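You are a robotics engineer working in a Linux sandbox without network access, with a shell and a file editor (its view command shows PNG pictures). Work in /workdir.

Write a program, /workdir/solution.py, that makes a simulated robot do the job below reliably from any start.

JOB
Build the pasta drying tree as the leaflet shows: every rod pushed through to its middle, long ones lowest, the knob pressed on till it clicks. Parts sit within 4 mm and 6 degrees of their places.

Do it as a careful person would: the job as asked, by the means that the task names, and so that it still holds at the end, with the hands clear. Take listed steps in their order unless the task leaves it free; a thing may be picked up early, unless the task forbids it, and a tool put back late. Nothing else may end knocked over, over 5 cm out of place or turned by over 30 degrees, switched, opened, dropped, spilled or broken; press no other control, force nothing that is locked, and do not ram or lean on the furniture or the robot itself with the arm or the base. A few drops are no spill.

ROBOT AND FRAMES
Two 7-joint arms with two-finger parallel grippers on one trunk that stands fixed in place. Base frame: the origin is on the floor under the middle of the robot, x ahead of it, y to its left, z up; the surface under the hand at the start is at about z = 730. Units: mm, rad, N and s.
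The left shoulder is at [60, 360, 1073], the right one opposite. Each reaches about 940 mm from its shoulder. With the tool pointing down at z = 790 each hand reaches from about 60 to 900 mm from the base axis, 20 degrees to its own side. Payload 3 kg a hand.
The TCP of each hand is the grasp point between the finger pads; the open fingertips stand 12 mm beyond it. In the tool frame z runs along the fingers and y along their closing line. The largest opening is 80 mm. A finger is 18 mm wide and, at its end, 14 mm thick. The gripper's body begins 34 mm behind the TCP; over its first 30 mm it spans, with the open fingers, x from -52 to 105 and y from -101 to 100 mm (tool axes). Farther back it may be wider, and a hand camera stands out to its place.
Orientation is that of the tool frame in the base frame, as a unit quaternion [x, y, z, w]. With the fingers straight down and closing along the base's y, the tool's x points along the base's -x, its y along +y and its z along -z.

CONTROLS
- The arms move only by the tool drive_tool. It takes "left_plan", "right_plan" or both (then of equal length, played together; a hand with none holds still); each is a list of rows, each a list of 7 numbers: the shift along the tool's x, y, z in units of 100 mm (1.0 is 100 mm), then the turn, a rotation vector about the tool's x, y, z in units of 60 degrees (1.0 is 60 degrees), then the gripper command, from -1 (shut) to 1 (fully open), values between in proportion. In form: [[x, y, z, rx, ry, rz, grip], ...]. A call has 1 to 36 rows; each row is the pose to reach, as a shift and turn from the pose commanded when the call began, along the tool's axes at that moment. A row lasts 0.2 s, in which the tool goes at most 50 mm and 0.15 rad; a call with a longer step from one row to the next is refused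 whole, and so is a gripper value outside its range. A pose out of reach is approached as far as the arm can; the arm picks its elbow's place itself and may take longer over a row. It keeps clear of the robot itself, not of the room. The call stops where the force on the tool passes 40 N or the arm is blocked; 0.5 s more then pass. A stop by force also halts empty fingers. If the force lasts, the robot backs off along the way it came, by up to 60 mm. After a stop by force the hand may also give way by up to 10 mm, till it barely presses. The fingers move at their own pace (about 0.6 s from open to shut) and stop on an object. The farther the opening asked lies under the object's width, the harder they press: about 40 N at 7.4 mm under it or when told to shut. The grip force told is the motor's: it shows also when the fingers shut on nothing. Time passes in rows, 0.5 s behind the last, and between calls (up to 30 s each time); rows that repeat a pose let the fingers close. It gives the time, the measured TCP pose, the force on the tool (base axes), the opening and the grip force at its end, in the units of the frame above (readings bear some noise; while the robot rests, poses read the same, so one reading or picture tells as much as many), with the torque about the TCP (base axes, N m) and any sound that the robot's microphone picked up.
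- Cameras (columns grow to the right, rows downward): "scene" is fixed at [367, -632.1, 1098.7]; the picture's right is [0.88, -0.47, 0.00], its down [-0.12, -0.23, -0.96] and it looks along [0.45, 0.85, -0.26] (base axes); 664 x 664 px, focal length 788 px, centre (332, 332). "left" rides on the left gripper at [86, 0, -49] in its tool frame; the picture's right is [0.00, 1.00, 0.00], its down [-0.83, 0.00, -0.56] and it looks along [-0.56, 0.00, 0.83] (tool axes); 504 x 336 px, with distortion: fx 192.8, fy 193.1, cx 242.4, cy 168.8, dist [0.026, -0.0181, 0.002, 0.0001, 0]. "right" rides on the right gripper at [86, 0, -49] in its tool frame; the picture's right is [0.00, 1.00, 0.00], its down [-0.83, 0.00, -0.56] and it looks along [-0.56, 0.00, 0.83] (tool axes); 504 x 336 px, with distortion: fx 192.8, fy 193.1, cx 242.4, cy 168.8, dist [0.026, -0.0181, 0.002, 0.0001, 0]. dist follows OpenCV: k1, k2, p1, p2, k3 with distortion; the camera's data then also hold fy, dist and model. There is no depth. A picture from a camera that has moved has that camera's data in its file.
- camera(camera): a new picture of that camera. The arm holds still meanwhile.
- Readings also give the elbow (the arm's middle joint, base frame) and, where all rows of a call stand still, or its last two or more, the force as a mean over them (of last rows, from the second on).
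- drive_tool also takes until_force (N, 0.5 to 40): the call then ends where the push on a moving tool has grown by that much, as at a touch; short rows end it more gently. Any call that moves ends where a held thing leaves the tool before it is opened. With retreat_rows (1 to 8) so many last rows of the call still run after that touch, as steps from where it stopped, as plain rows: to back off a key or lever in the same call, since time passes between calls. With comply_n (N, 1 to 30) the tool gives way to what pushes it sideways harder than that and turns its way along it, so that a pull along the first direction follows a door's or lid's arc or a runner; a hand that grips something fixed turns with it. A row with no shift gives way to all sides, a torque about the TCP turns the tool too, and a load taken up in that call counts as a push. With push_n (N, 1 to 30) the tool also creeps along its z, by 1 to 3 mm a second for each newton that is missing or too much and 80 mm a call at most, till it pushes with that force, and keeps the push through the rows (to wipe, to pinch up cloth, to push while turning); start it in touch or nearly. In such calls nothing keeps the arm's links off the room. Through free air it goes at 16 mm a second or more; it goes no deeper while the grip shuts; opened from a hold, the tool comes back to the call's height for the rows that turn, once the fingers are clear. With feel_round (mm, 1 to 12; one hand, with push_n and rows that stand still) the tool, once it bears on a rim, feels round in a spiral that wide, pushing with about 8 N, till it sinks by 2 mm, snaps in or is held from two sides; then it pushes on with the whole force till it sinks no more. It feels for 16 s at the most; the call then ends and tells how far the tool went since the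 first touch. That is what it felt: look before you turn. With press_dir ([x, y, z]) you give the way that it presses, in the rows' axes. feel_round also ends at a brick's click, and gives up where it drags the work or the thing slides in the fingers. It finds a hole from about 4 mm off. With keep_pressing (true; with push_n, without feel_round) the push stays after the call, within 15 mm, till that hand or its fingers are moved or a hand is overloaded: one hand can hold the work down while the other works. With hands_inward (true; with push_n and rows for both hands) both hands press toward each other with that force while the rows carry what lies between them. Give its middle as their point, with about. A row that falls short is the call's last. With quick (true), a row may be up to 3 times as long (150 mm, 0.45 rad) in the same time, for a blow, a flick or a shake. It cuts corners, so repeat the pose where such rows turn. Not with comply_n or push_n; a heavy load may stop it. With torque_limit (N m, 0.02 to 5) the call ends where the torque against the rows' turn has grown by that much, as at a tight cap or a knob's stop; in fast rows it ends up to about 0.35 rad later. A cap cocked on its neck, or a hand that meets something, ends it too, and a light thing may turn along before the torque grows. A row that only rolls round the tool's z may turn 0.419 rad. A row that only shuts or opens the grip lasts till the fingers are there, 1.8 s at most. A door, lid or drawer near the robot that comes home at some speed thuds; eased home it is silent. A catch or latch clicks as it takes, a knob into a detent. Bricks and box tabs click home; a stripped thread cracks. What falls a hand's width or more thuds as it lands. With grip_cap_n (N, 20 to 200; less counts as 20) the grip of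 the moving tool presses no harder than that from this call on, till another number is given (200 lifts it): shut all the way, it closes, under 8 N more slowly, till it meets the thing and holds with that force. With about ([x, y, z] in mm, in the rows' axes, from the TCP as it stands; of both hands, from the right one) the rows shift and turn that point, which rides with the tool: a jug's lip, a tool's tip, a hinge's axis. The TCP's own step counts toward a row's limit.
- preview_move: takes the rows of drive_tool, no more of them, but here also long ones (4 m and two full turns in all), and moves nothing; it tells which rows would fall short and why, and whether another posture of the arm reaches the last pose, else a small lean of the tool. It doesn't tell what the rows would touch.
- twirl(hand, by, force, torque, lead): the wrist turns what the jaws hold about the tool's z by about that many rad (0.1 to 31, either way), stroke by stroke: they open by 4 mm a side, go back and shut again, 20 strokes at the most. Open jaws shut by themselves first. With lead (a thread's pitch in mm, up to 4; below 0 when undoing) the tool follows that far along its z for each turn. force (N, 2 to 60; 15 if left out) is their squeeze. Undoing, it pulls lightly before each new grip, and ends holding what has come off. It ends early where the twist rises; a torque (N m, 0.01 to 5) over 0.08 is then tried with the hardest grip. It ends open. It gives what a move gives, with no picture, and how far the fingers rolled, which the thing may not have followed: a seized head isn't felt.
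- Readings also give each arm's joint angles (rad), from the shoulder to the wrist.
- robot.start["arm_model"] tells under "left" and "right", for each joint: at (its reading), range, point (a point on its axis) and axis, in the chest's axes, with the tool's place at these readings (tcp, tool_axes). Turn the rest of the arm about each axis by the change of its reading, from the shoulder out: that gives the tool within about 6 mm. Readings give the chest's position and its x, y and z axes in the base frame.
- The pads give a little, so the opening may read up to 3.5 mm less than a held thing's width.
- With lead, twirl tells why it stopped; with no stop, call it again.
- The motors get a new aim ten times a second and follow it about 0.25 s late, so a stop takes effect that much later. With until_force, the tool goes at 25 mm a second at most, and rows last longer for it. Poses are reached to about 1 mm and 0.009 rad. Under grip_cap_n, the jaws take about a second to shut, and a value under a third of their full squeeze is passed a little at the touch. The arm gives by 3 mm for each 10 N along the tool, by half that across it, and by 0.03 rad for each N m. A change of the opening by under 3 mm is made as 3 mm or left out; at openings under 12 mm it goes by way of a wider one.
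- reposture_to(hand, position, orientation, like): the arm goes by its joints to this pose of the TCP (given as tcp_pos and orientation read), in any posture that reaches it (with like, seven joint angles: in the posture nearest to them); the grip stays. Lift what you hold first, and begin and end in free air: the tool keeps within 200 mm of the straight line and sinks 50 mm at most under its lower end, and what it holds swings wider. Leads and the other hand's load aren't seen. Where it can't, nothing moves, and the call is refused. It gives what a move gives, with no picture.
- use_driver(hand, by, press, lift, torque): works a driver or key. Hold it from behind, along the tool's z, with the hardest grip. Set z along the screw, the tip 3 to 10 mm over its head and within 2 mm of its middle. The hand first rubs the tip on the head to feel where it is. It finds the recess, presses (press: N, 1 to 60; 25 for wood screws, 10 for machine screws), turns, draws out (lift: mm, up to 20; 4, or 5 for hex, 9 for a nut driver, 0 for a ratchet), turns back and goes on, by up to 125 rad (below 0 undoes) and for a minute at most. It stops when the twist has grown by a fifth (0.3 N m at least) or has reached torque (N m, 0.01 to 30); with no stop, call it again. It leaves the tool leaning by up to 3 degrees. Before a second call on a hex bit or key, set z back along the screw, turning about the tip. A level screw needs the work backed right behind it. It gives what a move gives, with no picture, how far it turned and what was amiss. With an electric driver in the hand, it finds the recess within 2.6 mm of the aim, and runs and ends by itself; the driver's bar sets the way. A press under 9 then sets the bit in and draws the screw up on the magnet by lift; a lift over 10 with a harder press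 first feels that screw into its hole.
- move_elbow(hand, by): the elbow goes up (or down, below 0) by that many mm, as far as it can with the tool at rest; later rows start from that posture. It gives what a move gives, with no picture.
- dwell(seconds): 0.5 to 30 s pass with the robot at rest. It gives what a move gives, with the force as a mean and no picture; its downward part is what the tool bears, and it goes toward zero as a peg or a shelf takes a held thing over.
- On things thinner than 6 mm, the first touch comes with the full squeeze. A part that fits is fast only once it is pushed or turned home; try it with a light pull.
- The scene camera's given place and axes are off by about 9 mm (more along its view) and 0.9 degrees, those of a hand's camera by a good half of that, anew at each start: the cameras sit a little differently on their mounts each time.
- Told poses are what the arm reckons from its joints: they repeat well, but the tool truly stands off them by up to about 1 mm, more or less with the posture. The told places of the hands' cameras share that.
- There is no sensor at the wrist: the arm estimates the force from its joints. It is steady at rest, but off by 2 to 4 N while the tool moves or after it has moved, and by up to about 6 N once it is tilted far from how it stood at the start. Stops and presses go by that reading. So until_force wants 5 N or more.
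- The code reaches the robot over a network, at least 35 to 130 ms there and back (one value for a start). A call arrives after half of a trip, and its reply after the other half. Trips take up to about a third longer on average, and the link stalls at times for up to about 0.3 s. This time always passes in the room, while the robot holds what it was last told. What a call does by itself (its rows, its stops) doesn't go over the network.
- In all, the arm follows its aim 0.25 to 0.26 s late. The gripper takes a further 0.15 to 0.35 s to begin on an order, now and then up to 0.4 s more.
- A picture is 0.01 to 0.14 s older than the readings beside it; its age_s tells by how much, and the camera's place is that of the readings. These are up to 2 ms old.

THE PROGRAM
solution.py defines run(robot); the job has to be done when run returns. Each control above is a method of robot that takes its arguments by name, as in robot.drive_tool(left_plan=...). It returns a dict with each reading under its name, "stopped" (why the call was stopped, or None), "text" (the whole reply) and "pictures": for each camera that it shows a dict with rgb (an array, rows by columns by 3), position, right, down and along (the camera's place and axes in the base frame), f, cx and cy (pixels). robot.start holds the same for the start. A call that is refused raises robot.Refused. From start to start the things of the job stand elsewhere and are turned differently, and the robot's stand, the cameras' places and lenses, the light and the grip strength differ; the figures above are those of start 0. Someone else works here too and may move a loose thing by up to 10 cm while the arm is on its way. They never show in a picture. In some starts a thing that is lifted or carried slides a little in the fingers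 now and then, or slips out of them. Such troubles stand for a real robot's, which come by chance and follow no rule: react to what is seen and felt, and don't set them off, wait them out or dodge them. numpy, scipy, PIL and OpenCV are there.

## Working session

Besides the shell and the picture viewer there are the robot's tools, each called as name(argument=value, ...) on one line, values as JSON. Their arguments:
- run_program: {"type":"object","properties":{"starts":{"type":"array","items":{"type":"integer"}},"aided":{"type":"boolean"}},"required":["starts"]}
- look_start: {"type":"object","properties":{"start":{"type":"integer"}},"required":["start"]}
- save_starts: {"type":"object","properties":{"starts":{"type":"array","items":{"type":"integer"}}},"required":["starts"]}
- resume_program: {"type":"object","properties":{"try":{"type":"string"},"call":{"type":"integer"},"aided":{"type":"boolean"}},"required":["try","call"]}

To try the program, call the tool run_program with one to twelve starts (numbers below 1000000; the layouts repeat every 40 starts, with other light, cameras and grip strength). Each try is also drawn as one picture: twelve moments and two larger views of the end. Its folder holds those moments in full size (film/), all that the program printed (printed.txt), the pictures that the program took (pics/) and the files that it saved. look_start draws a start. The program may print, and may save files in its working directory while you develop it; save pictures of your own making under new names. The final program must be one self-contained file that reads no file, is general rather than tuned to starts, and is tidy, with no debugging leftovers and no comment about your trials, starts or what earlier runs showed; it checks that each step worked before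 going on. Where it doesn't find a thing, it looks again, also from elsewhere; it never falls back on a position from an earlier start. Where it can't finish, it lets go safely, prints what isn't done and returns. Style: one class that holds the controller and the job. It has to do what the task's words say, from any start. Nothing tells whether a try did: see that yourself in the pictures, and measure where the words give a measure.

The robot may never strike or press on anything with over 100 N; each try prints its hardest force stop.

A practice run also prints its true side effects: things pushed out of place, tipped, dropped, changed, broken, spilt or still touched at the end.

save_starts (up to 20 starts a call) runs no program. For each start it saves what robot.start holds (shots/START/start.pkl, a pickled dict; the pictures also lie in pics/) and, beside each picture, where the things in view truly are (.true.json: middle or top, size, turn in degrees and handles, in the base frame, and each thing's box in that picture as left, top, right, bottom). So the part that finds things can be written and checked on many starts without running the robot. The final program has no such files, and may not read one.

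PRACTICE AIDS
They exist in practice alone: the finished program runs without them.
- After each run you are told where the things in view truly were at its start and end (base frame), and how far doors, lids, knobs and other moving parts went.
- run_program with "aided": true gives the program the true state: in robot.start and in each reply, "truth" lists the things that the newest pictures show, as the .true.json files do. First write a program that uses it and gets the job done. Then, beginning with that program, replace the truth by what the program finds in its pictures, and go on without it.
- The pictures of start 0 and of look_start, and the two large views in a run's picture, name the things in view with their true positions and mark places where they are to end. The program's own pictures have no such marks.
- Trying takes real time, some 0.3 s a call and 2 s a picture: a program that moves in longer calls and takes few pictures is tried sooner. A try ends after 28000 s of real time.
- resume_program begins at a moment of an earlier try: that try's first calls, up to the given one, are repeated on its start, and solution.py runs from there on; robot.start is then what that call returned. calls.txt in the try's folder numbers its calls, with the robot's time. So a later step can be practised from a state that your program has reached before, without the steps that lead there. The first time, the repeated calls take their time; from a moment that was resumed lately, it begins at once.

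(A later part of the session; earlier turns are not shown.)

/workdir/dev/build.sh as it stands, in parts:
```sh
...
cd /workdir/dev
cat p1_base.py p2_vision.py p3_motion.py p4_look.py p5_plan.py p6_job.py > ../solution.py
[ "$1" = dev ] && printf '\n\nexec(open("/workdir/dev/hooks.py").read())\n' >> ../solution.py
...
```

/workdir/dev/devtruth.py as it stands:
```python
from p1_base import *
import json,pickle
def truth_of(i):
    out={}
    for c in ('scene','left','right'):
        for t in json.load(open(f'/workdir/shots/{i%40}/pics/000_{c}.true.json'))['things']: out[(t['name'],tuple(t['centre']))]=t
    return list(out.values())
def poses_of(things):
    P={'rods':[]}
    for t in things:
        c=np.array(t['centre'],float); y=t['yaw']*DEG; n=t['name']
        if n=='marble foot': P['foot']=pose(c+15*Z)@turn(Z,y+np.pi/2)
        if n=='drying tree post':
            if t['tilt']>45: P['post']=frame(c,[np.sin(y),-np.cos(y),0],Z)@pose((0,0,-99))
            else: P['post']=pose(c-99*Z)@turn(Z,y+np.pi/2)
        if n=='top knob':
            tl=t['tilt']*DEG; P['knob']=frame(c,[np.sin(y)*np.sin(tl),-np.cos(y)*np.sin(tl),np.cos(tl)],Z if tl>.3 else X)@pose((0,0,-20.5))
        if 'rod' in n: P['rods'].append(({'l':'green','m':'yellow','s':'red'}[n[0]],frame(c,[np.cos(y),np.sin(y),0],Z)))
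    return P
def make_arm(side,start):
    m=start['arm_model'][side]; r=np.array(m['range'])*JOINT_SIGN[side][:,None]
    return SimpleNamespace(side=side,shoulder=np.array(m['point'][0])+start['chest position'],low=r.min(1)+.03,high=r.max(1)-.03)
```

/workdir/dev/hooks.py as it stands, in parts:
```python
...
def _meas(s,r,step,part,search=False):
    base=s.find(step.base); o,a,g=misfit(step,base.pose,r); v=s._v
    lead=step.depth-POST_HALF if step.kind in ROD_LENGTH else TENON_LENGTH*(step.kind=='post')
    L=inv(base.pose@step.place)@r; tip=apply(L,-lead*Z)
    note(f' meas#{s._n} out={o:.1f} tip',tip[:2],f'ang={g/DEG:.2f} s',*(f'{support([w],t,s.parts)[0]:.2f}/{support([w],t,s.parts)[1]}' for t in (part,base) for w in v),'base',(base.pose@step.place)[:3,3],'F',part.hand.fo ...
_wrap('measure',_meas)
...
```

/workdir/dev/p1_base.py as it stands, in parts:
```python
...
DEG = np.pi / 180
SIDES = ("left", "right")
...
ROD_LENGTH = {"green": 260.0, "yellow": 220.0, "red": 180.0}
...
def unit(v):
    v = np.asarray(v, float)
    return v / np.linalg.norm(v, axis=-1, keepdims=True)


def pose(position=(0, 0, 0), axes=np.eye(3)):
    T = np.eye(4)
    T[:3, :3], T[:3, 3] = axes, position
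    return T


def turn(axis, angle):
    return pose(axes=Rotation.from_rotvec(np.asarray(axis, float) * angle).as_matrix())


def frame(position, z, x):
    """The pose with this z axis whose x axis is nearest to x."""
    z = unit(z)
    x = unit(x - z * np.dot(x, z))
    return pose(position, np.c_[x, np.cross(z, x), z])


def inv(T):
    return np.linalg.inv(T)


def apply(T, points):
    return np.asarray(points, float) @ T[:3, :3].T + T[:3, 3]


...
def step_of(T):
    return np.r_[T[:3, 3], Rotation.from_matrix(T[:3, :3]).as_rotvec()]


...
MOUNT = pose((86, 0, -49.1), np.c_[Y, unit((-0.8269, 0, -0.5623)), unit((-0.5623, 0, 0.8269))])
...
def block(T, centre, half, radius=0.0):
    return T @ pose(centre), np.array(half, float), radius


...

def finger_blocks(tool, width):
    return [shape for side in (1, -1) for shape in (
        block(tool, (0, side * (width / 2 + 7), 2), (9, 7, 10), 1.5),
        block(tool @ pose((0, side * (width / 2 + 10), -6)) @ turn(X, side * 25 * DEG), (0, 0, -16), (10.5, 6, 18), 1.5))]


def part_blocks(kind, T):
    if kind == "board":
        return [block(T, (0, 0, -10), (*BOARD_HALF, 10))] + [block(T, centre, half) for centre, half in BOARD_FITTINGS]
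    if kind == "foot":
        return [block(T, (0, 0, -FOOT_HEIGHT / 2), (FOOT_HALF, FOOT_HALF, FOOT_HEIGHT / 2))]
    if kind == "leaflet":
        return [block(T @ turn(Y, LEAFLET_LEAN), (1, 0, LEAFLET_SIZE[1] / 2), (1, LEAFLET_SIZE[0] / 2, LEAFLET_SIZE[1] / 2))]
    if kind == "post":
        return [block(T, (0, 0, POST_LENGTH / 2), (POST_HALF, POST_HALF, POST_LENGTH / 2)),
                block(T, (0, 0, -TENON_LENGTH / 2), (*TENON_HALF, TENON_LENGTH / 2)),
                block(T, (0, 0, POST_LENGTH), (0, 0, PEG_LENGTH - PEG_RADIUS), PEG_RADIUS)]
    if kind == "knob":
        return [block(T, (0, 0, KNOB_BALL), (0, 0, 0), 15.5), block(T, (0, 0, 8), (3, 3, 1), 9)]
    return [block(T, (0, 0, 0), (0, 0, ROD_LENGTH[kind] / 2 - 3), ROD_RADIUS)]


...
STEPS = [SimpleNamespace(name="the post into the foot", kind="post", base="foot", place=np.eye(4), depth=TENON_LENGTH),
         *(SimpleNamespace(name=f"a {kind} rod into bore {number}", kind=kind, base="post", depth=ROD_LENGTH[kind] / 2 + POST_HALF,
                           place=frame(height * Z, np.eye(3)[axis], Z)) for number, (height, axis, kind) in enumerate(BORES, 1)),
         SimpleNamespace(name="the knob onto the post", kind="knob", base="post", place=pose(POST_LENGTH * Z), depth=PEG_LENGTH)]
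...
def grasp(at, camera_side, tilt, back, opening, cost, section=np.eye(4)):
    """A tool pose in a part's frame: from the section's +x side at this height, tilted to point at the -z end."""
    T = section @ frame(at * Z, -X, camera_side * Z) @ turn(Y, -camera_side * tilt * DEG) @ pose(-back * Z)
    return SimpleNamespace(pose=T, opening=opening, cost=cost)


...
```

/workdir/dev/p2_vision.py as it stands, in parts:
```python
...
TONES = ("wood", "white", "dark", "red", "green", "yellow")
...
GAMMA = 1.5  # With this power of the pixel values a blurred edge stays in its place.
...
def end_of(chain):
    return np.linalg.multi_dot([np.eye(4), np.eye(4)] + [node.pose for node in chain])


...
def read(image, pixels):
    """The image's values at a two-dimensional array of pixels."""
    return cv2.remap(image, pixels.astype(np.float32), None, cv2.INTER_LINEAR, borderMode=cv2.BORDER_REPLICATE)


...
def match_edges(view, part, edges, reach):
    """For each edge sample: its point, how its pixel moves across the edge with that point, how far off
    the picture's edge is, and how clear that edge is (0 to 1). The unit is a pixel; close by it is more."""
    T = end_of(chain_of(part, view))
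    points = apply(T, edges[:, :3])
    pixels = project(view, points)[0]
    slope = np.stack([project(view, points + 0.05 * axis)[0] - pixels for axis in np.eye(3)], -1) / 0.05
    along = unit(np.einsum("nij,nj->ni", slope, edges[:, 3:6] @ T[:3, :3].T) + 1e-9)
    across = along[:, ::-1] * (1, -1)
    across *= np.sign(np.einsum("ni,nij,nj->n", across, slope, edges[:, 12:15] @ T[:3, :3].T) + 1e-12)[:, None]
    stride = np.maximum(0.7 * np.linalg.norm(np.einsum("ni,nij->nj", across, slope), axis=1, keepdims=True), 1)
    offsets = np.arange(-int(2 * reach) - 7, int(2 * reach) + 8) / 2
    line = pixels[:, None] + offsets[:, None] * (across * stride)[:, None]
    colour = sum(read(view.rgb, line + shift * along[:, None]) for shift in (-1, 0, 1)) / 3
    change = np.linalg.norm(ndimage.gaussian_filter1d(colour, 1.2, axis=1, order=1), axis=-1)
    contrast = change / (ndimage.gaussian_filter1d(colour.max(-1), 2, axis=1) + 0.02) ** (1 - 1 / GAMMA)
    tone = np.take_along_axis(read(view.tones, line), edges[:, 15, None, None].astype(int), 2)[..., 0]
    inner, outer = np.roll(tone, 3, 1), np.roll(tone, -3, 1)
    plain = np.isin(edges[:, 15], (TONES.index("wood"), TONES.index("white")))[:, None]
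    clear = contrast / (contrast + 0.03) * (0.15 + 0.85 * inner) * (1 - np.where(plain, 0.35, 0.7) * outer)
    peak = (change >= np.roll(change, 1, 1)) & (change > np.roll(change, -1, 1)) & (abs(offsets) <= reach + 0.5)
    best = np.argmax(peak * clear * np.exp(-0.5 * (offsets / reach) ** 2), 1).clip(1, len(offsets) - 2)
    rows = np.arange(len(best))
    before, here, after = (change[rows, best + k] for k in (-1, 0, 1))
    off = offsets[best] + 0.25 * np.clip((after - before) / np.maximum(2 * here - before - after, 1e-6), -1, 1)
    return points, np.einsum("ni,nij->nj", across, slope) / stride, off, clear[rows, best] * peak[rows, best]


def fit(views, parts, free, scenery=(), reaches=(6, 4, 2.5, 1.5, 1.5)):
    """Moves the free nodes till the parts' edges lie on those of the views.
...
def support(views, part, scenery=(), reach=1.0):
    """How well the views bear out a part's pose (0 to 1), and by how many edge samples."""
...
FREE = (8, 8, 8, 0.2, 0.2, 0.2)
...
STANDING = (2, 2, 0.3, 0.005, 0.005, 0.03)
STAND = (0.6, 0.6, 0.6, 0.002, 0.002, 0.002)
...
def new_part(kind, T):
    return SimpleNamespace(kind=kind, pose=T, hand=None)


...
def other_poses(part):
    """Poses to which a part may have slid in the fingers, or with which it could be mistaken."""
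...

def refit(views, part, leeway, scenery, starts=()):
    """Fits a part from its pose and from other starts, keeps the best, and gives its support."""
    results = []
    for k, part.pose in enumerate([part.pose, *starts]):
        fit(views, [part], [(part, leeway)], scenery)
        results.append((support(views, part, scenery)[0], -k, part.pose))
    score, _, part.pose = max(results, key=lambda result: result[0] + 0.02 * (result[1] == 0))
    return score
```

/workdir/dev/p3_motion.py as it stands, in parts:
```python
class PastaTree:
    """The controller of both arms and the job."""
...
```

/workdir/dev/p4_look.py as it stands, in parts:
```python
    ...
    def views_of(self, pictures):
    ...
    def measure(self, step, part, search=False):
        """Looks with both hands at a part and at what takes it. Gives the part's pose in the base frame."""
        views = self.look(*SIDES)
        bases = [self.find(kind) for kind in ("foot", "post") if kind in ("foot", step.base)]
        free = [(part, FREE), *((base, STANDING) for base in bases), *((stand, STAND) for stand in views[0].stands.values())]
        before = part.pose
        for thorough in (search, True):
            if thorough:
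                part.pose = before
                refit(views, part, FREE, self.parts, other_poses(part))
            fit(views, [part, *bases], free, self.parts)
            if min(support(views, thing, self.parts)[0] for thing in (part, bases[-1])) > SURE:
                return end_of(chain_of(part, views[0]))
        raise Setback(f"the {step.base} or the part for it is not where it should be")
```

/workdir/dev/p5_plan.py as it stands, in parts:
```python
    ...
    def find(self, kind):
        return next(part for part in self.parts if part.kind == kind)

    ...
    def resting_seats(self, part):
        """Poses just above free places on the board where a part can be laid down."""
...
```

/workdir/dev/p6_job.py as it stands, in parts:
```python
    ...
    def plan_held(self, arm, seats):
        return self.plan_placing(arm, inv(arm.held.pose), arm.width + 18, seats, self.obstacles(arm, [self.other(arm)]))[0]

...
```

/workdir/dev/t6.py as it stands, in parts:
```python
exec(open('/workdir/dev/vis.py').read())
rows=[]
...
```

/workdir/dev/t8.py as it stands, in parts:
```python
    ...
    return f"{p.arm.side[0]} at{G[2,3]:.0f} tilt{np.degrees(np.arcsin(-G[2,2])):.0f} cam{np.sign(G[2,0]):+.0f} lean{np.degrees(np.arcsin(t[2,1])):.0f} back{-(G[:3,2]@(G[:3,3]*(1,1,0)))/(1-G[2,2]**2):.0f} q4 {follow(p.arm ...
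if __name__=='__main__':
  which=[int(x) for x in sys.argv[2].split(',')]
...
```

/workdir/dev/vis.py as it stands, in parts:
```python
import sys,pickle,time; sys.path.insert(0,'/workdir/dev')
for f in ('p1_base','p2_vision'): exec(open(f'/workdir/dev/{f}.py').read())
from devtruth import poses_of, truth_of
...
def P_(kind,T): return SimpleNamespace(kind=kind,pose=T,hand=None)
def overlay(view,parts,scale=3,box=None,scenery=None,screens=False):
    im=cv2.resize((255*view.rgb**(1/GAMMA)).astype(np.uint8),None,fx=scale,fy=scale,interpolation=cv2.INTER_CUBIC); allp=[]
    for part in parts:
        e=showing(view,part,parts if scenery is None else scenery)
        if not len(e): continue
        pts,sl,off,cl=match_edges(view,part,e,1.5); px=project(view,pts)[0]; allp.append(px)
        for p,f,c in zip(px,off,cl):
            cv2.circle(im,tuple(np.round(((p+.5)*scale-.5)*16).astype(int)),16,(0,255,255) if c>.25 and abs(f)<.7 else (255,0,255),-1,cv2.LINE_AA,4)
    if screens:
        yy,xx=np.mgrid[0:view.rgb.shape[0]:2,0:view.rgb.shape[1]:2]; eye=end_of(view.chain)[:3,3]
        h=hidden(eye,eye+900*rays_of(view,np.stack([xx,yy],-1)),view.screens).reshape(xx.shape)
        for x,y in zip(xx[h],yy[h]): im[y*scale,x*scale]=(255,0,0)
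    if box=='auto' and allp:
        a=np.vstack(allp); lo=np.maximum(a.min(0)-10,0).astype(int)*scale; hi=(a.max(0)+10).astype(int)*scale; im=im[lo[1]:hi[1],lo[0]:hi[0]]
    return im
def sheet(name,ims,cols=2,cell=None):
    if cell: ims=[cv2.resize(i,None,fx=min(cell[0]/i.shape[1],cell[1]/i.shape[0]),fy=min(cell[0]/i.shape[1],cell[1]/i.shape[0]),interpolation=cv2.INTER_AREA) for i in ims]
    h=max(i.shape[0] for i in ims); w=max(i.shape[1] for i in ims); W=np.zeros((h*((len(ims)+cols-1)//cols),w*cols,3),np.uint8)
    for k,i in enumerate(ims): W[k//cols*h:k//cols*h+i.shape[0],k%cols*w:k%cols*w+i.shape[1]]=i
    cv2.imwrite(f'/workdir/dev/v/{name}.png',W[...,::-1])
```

```bash
cd /workdir && head -90 runs/019_start76/log.txt | cut -c1-230
```

```text
  28.6 SURVEY 17s [('foot', 727, 212, 772), ('leaflet', 987, 178, 730), ('post', 719, 568, 758), ('green', 738, 57, 759), ('green', 747, -63, 759), ('yellow', 753, -143, 759), ('yellow', 744, -23, 759), ('red', 750, -103, 759), ('
  28.6 DO the post into the foot
  28.6 plan post left at106 tilt-0 cam+1 lean-1 op50 c2.5 1s at [725.7 567.1 765.4]
  51.1  refit#8 post  s=0.53 n=186 moved [0.1 1.9 0.5] [ 0.   0.2 -0.1]
  53.5  refit#9 post  s=0.59 n=183 moved [-0.  -0.1 -0.1] [-0.   0.  -0.1]
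  57.3  took w 32.0 err [ 0.2 -1.7  0.5]
  58.9  refit#10 post held s=0.69 n=98 moved [ 0.1  0.6 -0.7] [-0.2 -0.1 -1.5]
  72.6  watch 1s cam [727.3 -30.2 885.5] holder z [1.  0.1 0. ]
  72.6  refit#11 post held s=0.50 n=190 moved [ 0.4 -0.5  0.7] [ 0.  -0.   3.4]
  72.6  meas#11 out=52.2 tip [-0.4  0.4] ang=2.82 s 0.57/98 0.37/91 0.00/0 0.45/248 base [727.  211.2 772.3] F [ 1.6 -3.9 -2.8]
  75.8  meas#12 out=30.4 tip [0.1 0.3] ang=0.86 s 0.56/97 0.37/121 0.00/0 0.39/226 base [727.  210.9 772.3] F [ 2.  -4.9 -1.5]
  77.0  meas#13 out=30.2 tip [-0.3 -0. ] ang=0.11 s 0.56/97 0.36/96 0.00/0 0.41/226 base [727.1 210.8 772.4] F [ 2.  -4.3 -1.5]
  78.5  meas#14 out=15.2 tip [-0.3 -0.7] ang=1.13 s 0.59/101 0.31/87 0.00/0 0.42/206 base [727.2 210.9 772.5] F [ 2.1 -5.6 -1.4]
  80.0  meas#15 out=0.3 tip [-0.5 -1.1] ang=0.81 s 0.60/96 0.32/73 0.00/0 0.41/173 base [727.2 211.1 772.6] F [ 0.3 -6.   3.6]
  84.0  meas#16 out=0.1 tip [-0.3 -0.2] ang=0.10 s 0.54/150 0.33/73 0.58/123 0.43/190 base [727.2 210.4 772.6] F 
  84.0 plan knob right at28 tilt30 cam+1 lean0 op49 c4.0 1s at [610.  173.6 760.5]
  84.0 DO a green rod into bore 1
  84.0 plan green left at81 tilt15 cam+1 lean0 op28 c0.7 0s at [657.3  50.8 762.1]
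  84.0 plan green left at81 tilt15 cam+1 lean0 op28 c0.8 0s at [666.2 -69.1 761.9]
  97.3  refit#17 green  s=0.45 n=140 moved [-0.4 -0.1 -1.1] [-0. -0.  0.]
  99.7  refit#18 green  s=0.47 n=136 moved [-0.1 -0.3 -0.1] [-0.   0.1 -0. ]
 103.5  took w 9.0 err [ 1.4 -0.2 -0.4]
 105.1  refit#19 green held s=0.50 n=89 moved [0.1 0.4 1.3] [-0.2  0.7 -0. ]
 130.3  watch 1s cam [574.9 274.5 914.3] holder z [-0.2 -0.3 -0.9]
 130.3  refit#20 green held s=0.48 n=144 moved [ 0.2  0.4 -0. ] [ 0.3 -0.1 -0. ]
 130.3  meas#20 out=-173.1 tip [ 0.  -1.6] ang=0.86 s 0.41/89 0.51/55 0.36/20 0.51/291 base [727.  210.9 852.9] F [ 1.9 -0.1  0.3]
 133.2  meas#21 out=-151.8 tip [0.1 0.3] ang=0.05 s 0.42/90 0.49/64 0.42/16 0.49/287 base [727.2 210.7 853. ] F [ 1.8 -0.3  0.3]
 134.8  meas#22 out=-138.2 tip [-0.3  0.2] ang=0.07 s 0.48/74 0.42/53 0.41/13 0.51/274 base [727.4 210.7 853.1] F [ 0.8 -0.6  0.3]
 137.7  meas#23 out=-88.3 tip [-0.1 -0. ] ang=0.07 s 0.53/55 0.49/60 0.32/7 0.50/275 base [727.5 210.2 853.2] F [ 1.3 -0.6 -0.1]
 140.6  meas#24 out=-37.7 tip [-0.3 -0.9] ang=0.06 s 0.57/43 0.46/81 0.12/6 0.51/295 base [726.8 210.4 853.2] F [3.3 0.1 0.7]
 143.0  meas#25 out=-0.4 tip [-0.3 -0.3] ang=0.12 s 0.57/36 0.43/102 0.10/5 0.48/214 base [726.5 210.4 853.2] F [ 1.7 -0.8  1. ]
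 146.5  meas#26 out=-0.8 tip [-1.  -0.9] ang=0.15 s 0.50/66 0.44/114 0.43/53 0.52/298 base [726.8 210.5 853.1] F 
 146.5 DO a green rod into bore 2
 146.5 plan green right at81 tilt15 cam+1 lean0 op28 c0.8 0s at [666.2 -69.1 761.9]
 155.4  refit#27 green  s=0.50 n=138 moved [-0.2 -0.  -0.8] [-0.1  0.1 -0. ]
 157.7  refit#28 green  s=0.44 n=135 moved [-0.   0.4 -0.4] [0.  0.1 0. ]
 161.5  took w 9.3 err [ 1.5  0.4 -0.1]
 163.1  refit#29 green held s=0.30 n=46 moved [22.8 -1.4  0.9] [ -0.8 -10.4  -0.1]
 163.1 LAY DOWN
 163.1 SETBACK there is no place to lay the green part down ['do', 'fetch', 'lift', 'lay_down']
 205.5  refit#36 post  s=0.51 n=691 moved [ 0.3 -0.5 -0.2] [ 0.1  0.1 -0.4]
 205.5  refit#36 green  s=0.53 n=484 moved [-0.4 -1.2 -0.2] [-0.1  0.  -0. ]
 205.5  refit#36 yellow  s=0.50 n=525 moved [-0.8  1.3  0.1] [ 0.  -0.1 -0. ]
 205.5  refit#36 yellow  s=0.47 n=560 moved [ 0.  -0.7  0.1] [-0.2  0.  -0. ]
 205.5  refit#36 red  s=0.39 n=485 moved [0.3 1.1 0. ] [0.  0.3 0. ]
 205.5  refit#36 red  s=0.39 n=543 moved [0.2 0.7 0. ] [0.2 0.  0. ]
 205.5  refit#36 knob  s=0.31 n=327 moved [-0.   5.3  1.2] [4.6 3.5 0.1]
 205.5 SURVEY 13s [('foot', 727, 212, 772), ('leaflet', 987, 177, 730), ('post', 726, 211, 872), ('green', 726, 211, 852), ('green', -82, -1, 2), ('yellow', 753, -142, 758), ('yellow', 744, -23, 759), ('red', 750, -102, 759), ('re
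 205.5 DO a green rod into bore 2
 221.5  watch 0s cam [701.9 382.6 988.1] holder z [ 0.   0.7 -0.7]
 221.5  refit#37 green held s=0.50 n=174 moved [-22.3   1.1   2.6] [ 0.6 10.5  0.1]
 221.5  meas#37 out=177.9 tip [-30.   35.1] ang=10.34 s 0.52/95 0.42/80 0.52/86 0.14/6 base [727.4 211.1 874.9] F [-0.9 -1.4 -1.7]
 225.0  meas#38 out=152.8 tip [-5.9 -8. ] ang=2.85 s 0.53/104 0.27/87 0.56/87 0.22/15 base [728.  210.7 874.8] F [-1.5  0.4  0.3]
 226.3  meas#39 out=152.3 tip [-1.3  0.9] ang=0.97 s 0.51/104 0.24/87 0.54/136 0.40/22 base [728.2 210.7 874.8] F [-1.  -1.6 -1.3]
 227.4  meas#40 out=152.8 tip [2.1 0.1] ang=0.66 s 0.52/104 0.24/87 0.53/134 0.42/17 base [728.3 210.8 874.7] F [-0.3  0.  -1.7]
 228.6  meas#41 out=151.2 tip [-1.4  0.4] ang=0.71 s 0.50/104 0.25/86 0.55/135 0.36/23 base [728.4 210.9 874.7] F [-0.2  1.2 -0.2]
 230.6  meas#42 out=154.1 tip [ 0.5 -0.3] ang=0.82 s 0.53/103 0.22/88 0.53/134 0.40/23 base [728.6 210.8 874.7] F [-1.7  0.3 -1.4]
 232.2  refit#43 green held s=0.40 n=187 moved [ 0.8 -0.   0.1] [-0.1 -0.5  0. ]
 232.2  meas#43 out=148.4 tip [ 0.6 -0. ] ang=0.84 s 0.47/108 0.21/91 0.33/99 0.22/16 base [735.6 211.4 874.8] F [-5.8 -1.7  0.9]
 235.5  meas#44 out=165.8 tip [ 2.4 -1.1] ang=1.39 s 0.53/103 0.25/91 0.51/143 0.39/21 base [730.9 211.7 874.8] F [-0.2 -0.5 -1.5]
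 237.0  meas#45 out=152.6 tip [-0.5 -0. ] ang=0.19 s 0.49/108 0.25/88 0.49/142 0.34/22 base [730.6 211.7 874.8] F [-0.4 -1.5  0.8]
 238.9  drive right False stopped in row 3 (right hand): the force on the tool changed by as much as was asked; the commanded pose now lies on the row's line, as far along as the tool got [] F [-1.7 -0.2 -1.8] left 5.7 w 9.0 []
 238.9  meas#46 out=144.6 tip [ 0.1 -2. ] ang=1.04 s 0.47/102 0.25/81 0.49/97 0.27/14 base [734.8 212.2 874.9] F [-1.7 -0.2 -1.8]
 240.6  meas#47 out=164.4 tip [-2.5 -6. ] ang=1.21 s 0.49/103 0.24/97 0.49/145 0.22/14 base [733.6 212.5 874.9] F [-0.8 -0.3 -0.3]
 242.1  meas#48 out=151.7 tip [0.5 1.4] ang=0.18 s 0.47/107 0.25/96 0.48/146 0.26/22 base [733.6 212.5 874.9] F [-1.8 -1.4 -0.1]
 243.2  meas#49 out=152.0 tip [0.7 0.2] ang=0.26 s 0.45/109 0.26/94 0.47/146 0.29/15 base [733.6 212.7 874.9] F [-2.3 -0.2 -1.2]
 244.3  meas#50 out=151.7 tip [ 0.7 -0.1] ang=0.21 s 0.45/109 0.26/95 0.48/146 0.29/15 base [733.7 212.7 874.9] F [-2.2 -0.3 -1.3]
 246.2  drive right False stopped in row 3 (right hand): the force on the tool changed by as much as was asked; the commanded pose now lies on the row's line, as far along as the tool got [] F [-3.4  0.4  0. ] left 3.6 w 9.0 []
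 246.2  refit#51 green held s=0.38 n=191 moved [ 0.7 -0.1 -2.3] [-0.  -0.4  0. ]
 246.2  meas#51 out=145.4 tip [0.4 0.9] ang=1.49 s 0.46/106 0.25/94 0.34/102 0.17/17 base [739.3 212.8 875. ] F [-3.4  0.4  0. ]
 249.5 SETBACK the green part does not go into its hole ['do', 'enter']
 295.6  refit#58 post  s=0.53 n=866 moved [ 6.8 -0.3 -0.2] [ 0.   0.5 -2.5]
 295.6  refit#58 green  s=0.54 n=677 moved [1.4 5.6 1.2] [-0.2  0.1 -0. ]
 295.6  refit#58 yellow  s=0.51 n=575 moved [-0.5  0.3  0.2] [-0.   0.1 -0. ]
 295.6  refit#58 yellow  s=0.47 n=625 moved [-0.3 -0.1  0.1] [ 0.4 -0.1 -0. ]
 295.6  refit#58 red  s=0.39 n=524 moved [-0.9  0.   0.1] [0.5 0.1 0. ]
 295.6  refit#58 red  s=0.39 n=643 moved [ 0.7 -0.6  0.1] [0.3 0.4 0. ]
 295.6  refit#58 knob  s=0.31 n=317 moved [0.2 0.1 1.2] [ 0.1 -0.6 -0. ]
 295.6 SURVEY 13s [('foot', 731, 213, 772), ('leaflet', 987, 178, 730), ('post', 732, 212, 872), ('green', 732, 213, 852), ('green', -80, -6, 22), ('yellow', 752, -142, 758), ('yellow', 744, -22, 759), ('red', 750, -102, 758), ('r
 295.6 DO a green rod into bore 2
 314.3  watch 0s cam [707.2 376.3 897.5] holder z [ 0.2  0.5 -0.8]
 314.3  refit#59 green held s=0.35 n=181 moved [2.1 0.5 3.9] [0.3 0.1 0. ]
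 314.3  meas#59 out=180.0 tip [2.7 2. ] ang=0.18 s 0.49/82 0.23/97 0.35/74 0.30/12 base [732.9 211.7 874.8] F [-1.2 -0.4  0.9]
 317.6  meas#60 out=150.3 tip [-0.3  0.2] ang=0.25 s 0.47/93 0.23/98 0.38/74 0.36/12 base [733.5 211.8 874.7] F [-1.9 -1.6 -0.4]
 319.5  drive right False stopped in row 3 (right hand): the force on the tool changed by as much as was asked; the commanded pose now lies on the row's line, as far along as the tool got [] F [-3.3 -2.4  0.1] left 3.7 w 9.0 []
 319.5  refit#61 green held s=0.40 n=168 moved [ 0.6 -0.2  0.9] [-0.1 -0.4  0. ]
 322.4 SETBACK the post or the part for it is not where it should be ['do', 'enter', 'slide', 'measure']
 373.7  refit#68 post  s=0.49 n=734 moved [ 0.1 -0.8  0.2] [-0.1 -0.1 -1.2]
 373.7  refit#68 green  s=0.52 n=612 moved [0.5 2.  0.1] [-0.4  0.1 -0. ]
 373.7  refit#68 yellow  s=0.48 n=577 moved [ 0.3 -0.4 -0.3] [0.2 0.2 0. ]
```

```bash
cd /workdir/dev && cat > rd.py <<'E'
"""Offline access to a run's dump: s,views = at(run,index[,state_index])"""
import sys,pickle,time,glob,functools as _f; sys.path.insert(0,'/workdir/dev')
exec(''.join(open(f'/workdir/dev/{f}.py').read() for f in ('p1_base','p2_vision','p3_motion','p4_look','p5_plan','p6_job')))
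_v=open('/workdir/dev/vis.py').read(); exec(_v[_v.index('def overlay'):])
np.set_printoptions(precision=2,suppress=True,linewidth=200)
@_f.lru_cache(2)
def load(run): return pickle.load(open(glob.glob(f'/workdir/runs/{run}*/dump.pkl')[0],'rb'))
def at(run,n,later=0):
    start,dump=load(run); s=PastaTree(SimpleNamespace(start=start)); pics,st=dump[n]; st2=dump[min(n+later,len(dump)-1)][1]
    for k,(T,g) in st2['cams'].items(): s.cameras[k].pose=T; s.cameras[k].gain=g
    for k,a in s.arms.items(): a.tool,a.q,a.width,a.opening,a.aim=st['arms'][k]
    for k,T,h in st2['parts']:
        p=new_part(k,T); s.parts.append(p)
        if h: p.hand=s.arms[h]; p.hand.held=p
    if s.parts: s.near_edge=s.parts[0].pose[0,3]-200
    return s,s.views_of(pics)
if __name__=='__main__':
    # rd.py run later n n n ... -> dev/v/m.png
    ims=[]
    for n in sys.argv[3:]:
        s,V=at(sys.argv[1],int(n),int(sys.argv[2]))
        for v in V:
            im=overlay(v,[p for p in s.parts if p.kind not in('board','leaflet')],2,scenery=s.parts,screens=True); cv2.putText(im,n,(5,25),0,.9,(255,255,0),2); ims.append(im)
    sheet('m',ims,2,(780,520))
E
python3 rd.py 019 0 29 19 40
```

```text
(no output)
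```

View /workdir/dev/v/m.png

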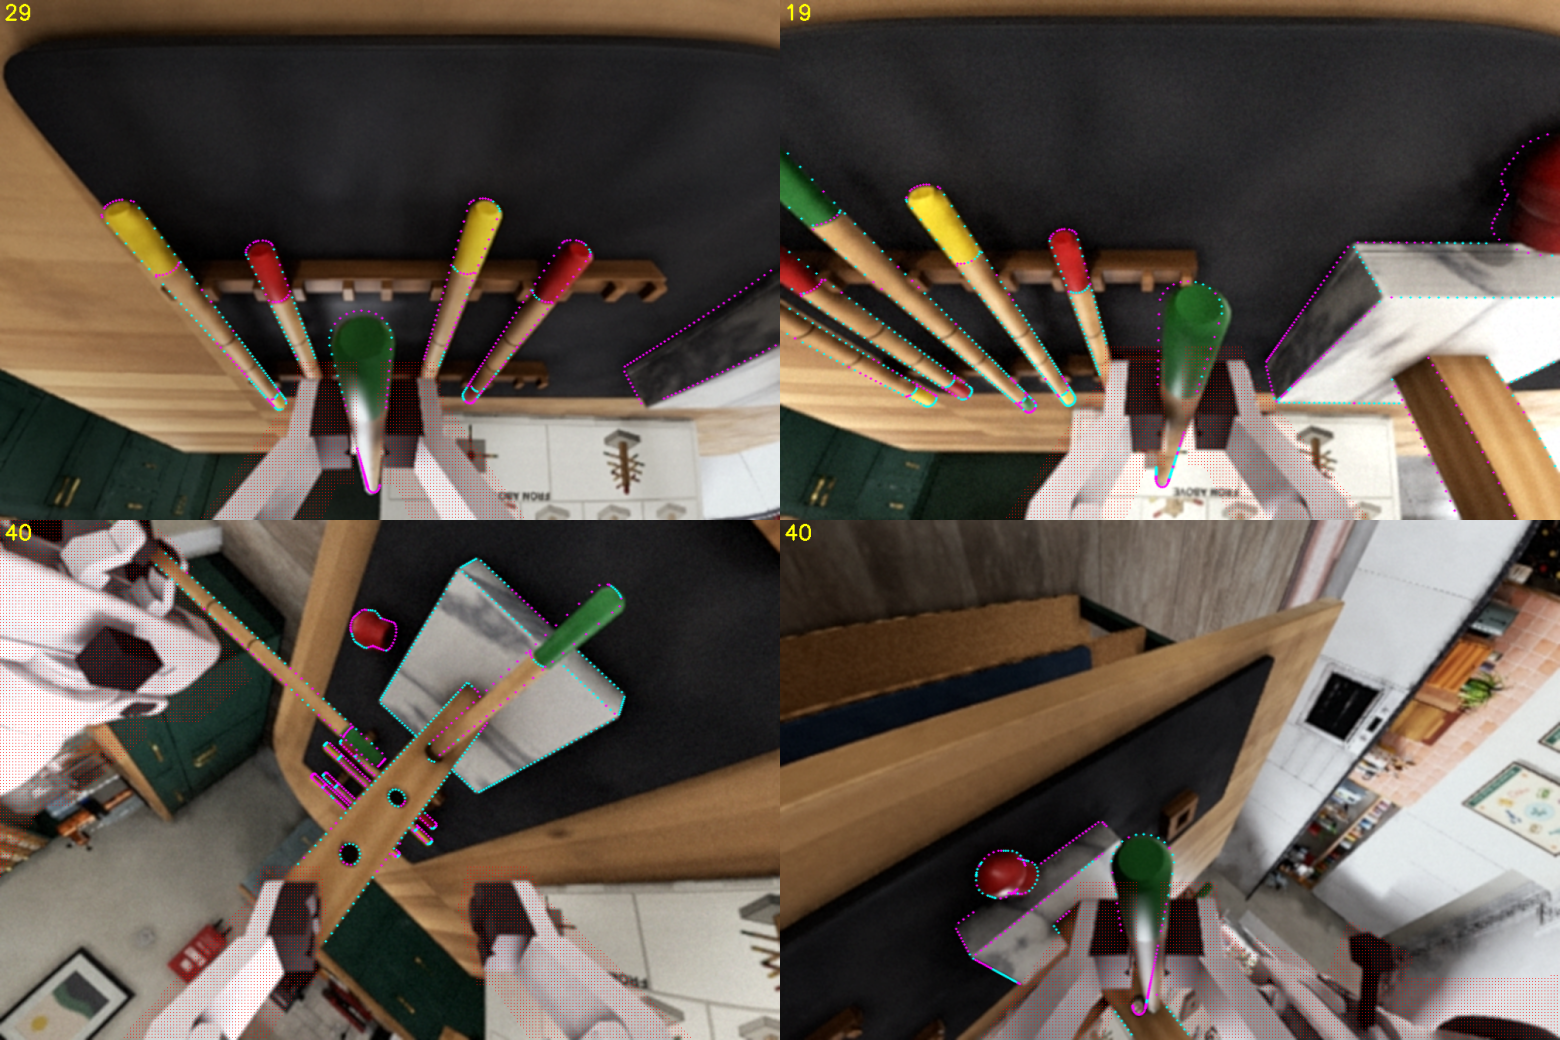

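```bash
cd /workdir/dev && cat > t10.py <<'E'
from rd import *
ims=[]
for n,k in ((21,0),(42,1),(50,1),(60,1)):
    s,V=at('019',n,1); v=V[k]
    raw=cv2.resize((255*v.rgb**(1/GAMMA)).astype(np.uint8),None,fx=4,fy=4,interpolation=cv2.INTER_CUBIC)
    im=overlay(v,[p for p in s.parts if p.kind in('green','post')],4,scenery=s.parts)
    ims.append(np.hstack([raw[760:,820:1160],im[760:,820:1160]]))
    held=[p for p in s.parts if p.hand][0]; print(n,held.pose[:3,3],held.pose[:3,2],'cam',step_of(inv(MOUNT)@s.cameras[SIDES[k]].pose)/np.repeat((1,DEG),3))
sheet('m',ims,2)
E
python3 t10.py
```

```text
21 [-75.87   0.59  22.48] [ 0.96  0.   -0.27] cam [-5.66  2.9   6.96 -0.17  0.19  0.09]
42 [-76.49  -6.06  22.04] [ 0.97  0.05 -0.26] cam [ 2.58 -2.22  6.75 -0.29 -0.08  0.11]
50 [-78.33  -5.98  21.35] [ 0.97  0.05 -0.24] cam [ 2.58 -2.22  6.75 -0.29 -0.08  0.11]
60 [-78.36  -5.51  19.72] [ 0.97  0.05 -0.23] cam [ 2.58 -2.22  6.75 -0.29 -0.08  0.11]
```

View /workdir/dev/v/m.png

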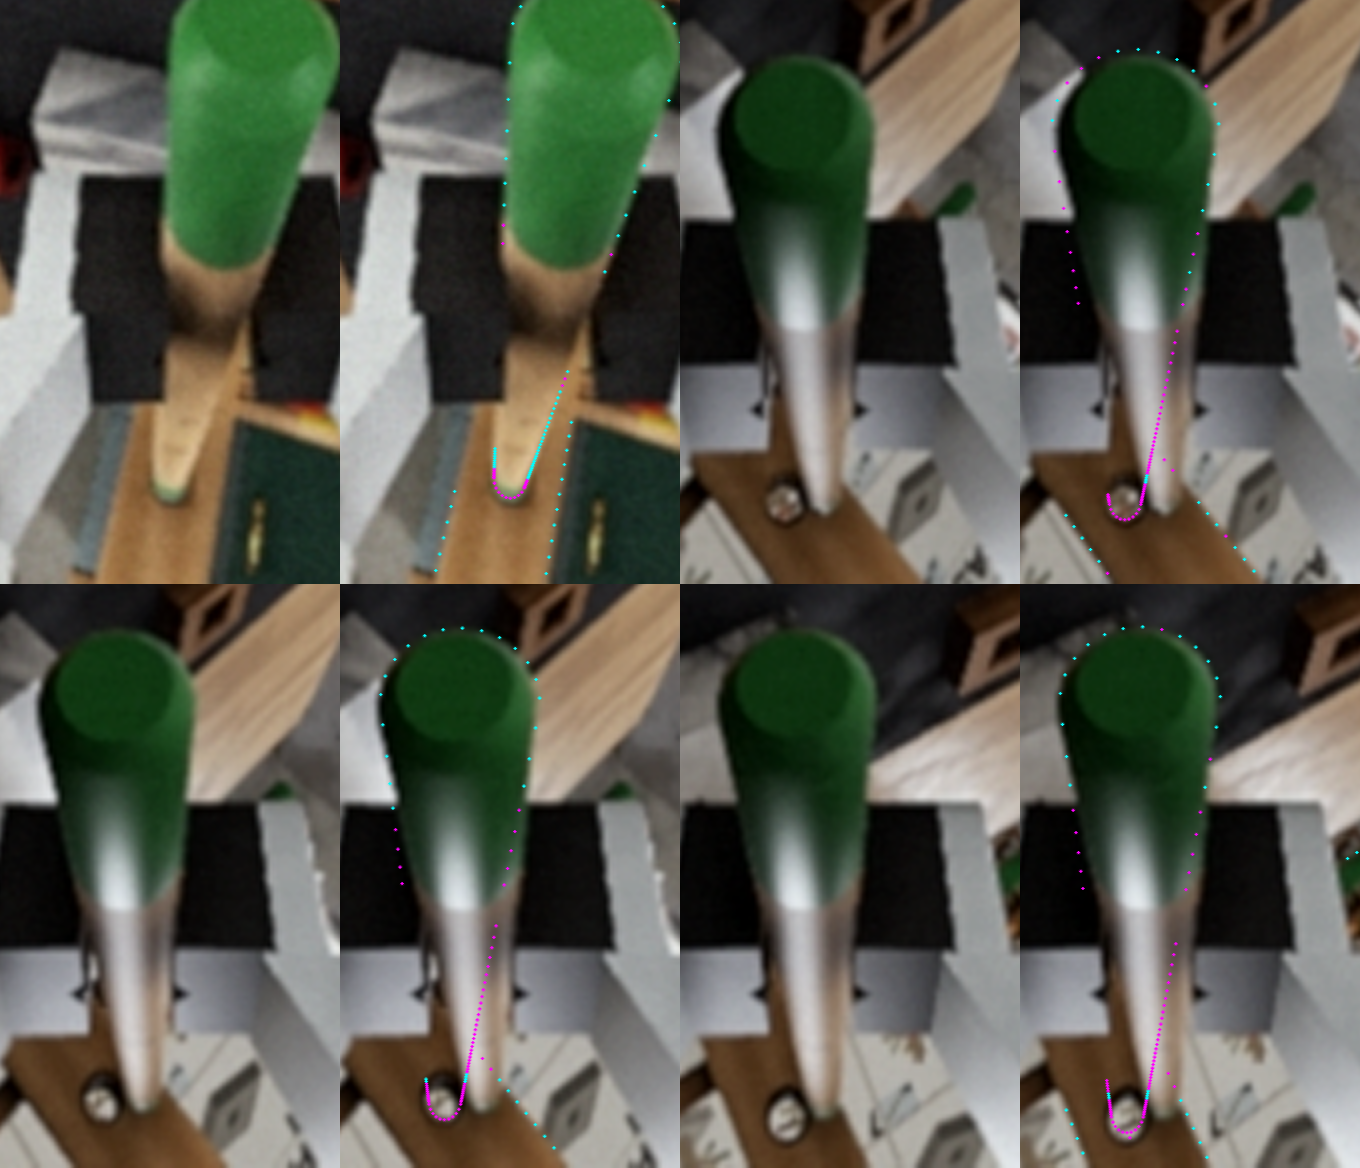

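```bash
cd /workdir/dev && python3 - <<'E'
p='p1_base.py'; s=open(p).read()
a=s.index("def finger_blocks"); b=s.index("def part_blocks")
s=s[:a]+'''def finger_blocks(tool, width):
    return [shape for side in (1, -1) for shape in (
        block(tool, (0, side * (width / 2 + 9), 2), (9, 6, 10), 1.5),
        block(tool @ pose((0, side * (width / 2 + 11), -6)) @ turn(X, side * 25 * DEG), (0, 0, -16), (10.5, 6, 18), 1.5))]


'''+s[b:]
open(p,'w').write(s)
p='p2_vision.py'; s=open(p).read()
s=s.replace('''    tone = np.take_along_axis(read(view.tones, line), edges[:, 15, None, None].astype(int), 2)[..., 0]
''','''    tones = read(view.tones, line)
    tone = np.take_along_axis(tones, edges[:, 15, None, None].astype(int), 2)[..., 0]
    if part.hand and part.kind in ROD_LENGTH:  # Seen lengthwise, a rod may glare.
        grazing = abs(unit(points - end_of(view.chain)[:3, 3]) @ T[:3, 2]) > 0.85
        tone = np.minimum(tone + grazing[:, None] * tones[..., TONES.index("white")], 1)
''')
s=s.replace('''def refit(views, part, leeway, scenery, starts=()):
    """Fits a part from its pose and from other starts, keeps the best, and gives its support."""
    results = []
    for k, part.pose in enumerate([part.pose, *starts]):
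        fit(views, [part], [(part, leeway)], scenery)
''','''def loosened(part, leeway=FREE):
    """A part with its leeway for a fit. A held rod is first set square between the pads, where it has to stay."""
    if part.hand and part.kind in ROD_LENGTH:
        position, axis, across = part.pose[:3, [3, 2, 0]].T * (1, 0, 1)
        part.pose, leeway = frame(position, axis, across), (8, 0.25, 8, 0.002, 0.2, 0.002)
    return part, leeway


def refit(views, part, leeway, scenery, starts=()):
    """Fits a part from its pose and from other starts, keeps the best, and gives its support."""
    results = []
    for k, part.pose in enumerate([part.pose, *starts]):
        fit(views, [part], [loosened(part, leeway)], scenery)
''')
open(p,'w').write(s)
p='p4_look.py'; s=open(p).read()
s=s.replace('''        free = [(part, FREE), *((base, STANDING) for base in bases), *((stand, STAND) for stand in views[0].stands.values())]
''','''        free = [(base, STANDING) for base in bases] + [(stand, STAND) for stand in views[0].stands.values()]
''').replace("fit(views, [part, *bases], free, self.parts)","fit(views, [part, *bases], [loosened(part), *free], self.parts)")
open(p,'w').write(s)
E
cat > t10.py <<'E'
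from rd import *
ims=[]
G=inv(grasp(80,1,15,3,28,0).pose)
for n in (19,29):
    s,V=at('019',n); part=[p for p in s.parts if p.hand][0]
    r=refit(V,part,FREE,s.parts,other_poses(part)); d=step_of(inv(G)@part.pose); print(n,'%.2f'%r,support(V,part,s.parts)[1],d[:3],d[3:]/DEG)
    ims.append(overlay(V[0],[part],4,scenery=s.parts)[760:,820:1160])
for n,st in ((21,1),(37,2),(42,2),(50,2),(59,2),(60,2)):
    s,V=at('019',n); part=[p for p in s.parts if p.hand][0]; s.look=lambda *a:V; step=STEPS[st]
    now=s.measure(step,part,True); L=inv(s.find('post').pose@step.place)@now
    print(n,'tip',apply(L,-130*Z),'inhand',apply(part.pose,-130*Z),*(f'{support([w],t,s.parts)[0]:.2f}/{support([w],t,s.parts)[1]}' for t in (part,s.find('post')) for w in V),[step_of(inv(x.told)@x.pose)[:3] for x in V[0].stands.values()])
    ims.append(overlay(V[part.hand.side=='right'],[part,s.find('post')],4,scenery=s.parts)[760:,820:1160])
sheet('m',ims,4)
s,V=at('019',29); part=[p for p in s.parts if p.hand][0]; seats=s.resting_seats(part); print(len(seats),[round(float(x.cost),1) for x in seats[::6]]); print(s.plan_held(part.hand,seats) is None)
E
python3 t10.py
```

```text
19 0.38 128 [0.73 0.09 3.14] [-0.06  0.97 -0.  ]
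29 0.59 128 [ 1.19 -0.35  0.1 ] [-0.25 -0.06  0.  ]
21 tip [  0.17   0.6  -22.02] inhand [-200.78    0.24   56.79] 0.46/128 0.47/63 0.42/19 0.49/287 [array([-0.02, -0.2 ,  0.27]), array([0.08, 0.12, 0.2 ])]
37 tip [-29.74  35.29  49.96] inhand [-203.19   -0.48   57.21] 0.52/95 0.36/128 0.51/87 0.17/7 [array([ 0.15, -0.23, -0.01]), array([-0.08, -0.06,  0.13])]
42 tip [ 7.95 10.1  21.7 ] inhand [-203.87    0.15   58.19] 0.51/104 0.41/128 0.52/133 0.31/33 [array([-0.04,  0.15,  0.16]), array([ 0.02,  0.23, -0.17])]
50 tip [ 8.17 10.48 21.5 ] inhand [-204.83    0.02   54.62] 0.53/109 0.41/128 0.48/146 0.15/26 [array([0.05, 0.22, 0.11]), array([ 0.04,  0.15, -0.24])]
59 tip [ 4.89 13.13 47.86] inhand [-204.7    -0.16   52.84] 0.59/80 0.42/128 0.35/74 0.22/24 [array([ 0.03, -0.22, -0.09]), array([0.08, 0.09, 0.01])]
60 tip [ 2.14 12.24 19.68] inhand [-204.94   -0.15   53.21] 0.54/91 0.42/128 0.38/74 0.25/23 [array([-0.18, -0.2 ,  0.08]), array([ 0.  ,  0.24, -0.09])]
48 [1.2, 2.3, 4.0, 6.5, inf, inf, inf, inf]
True
```

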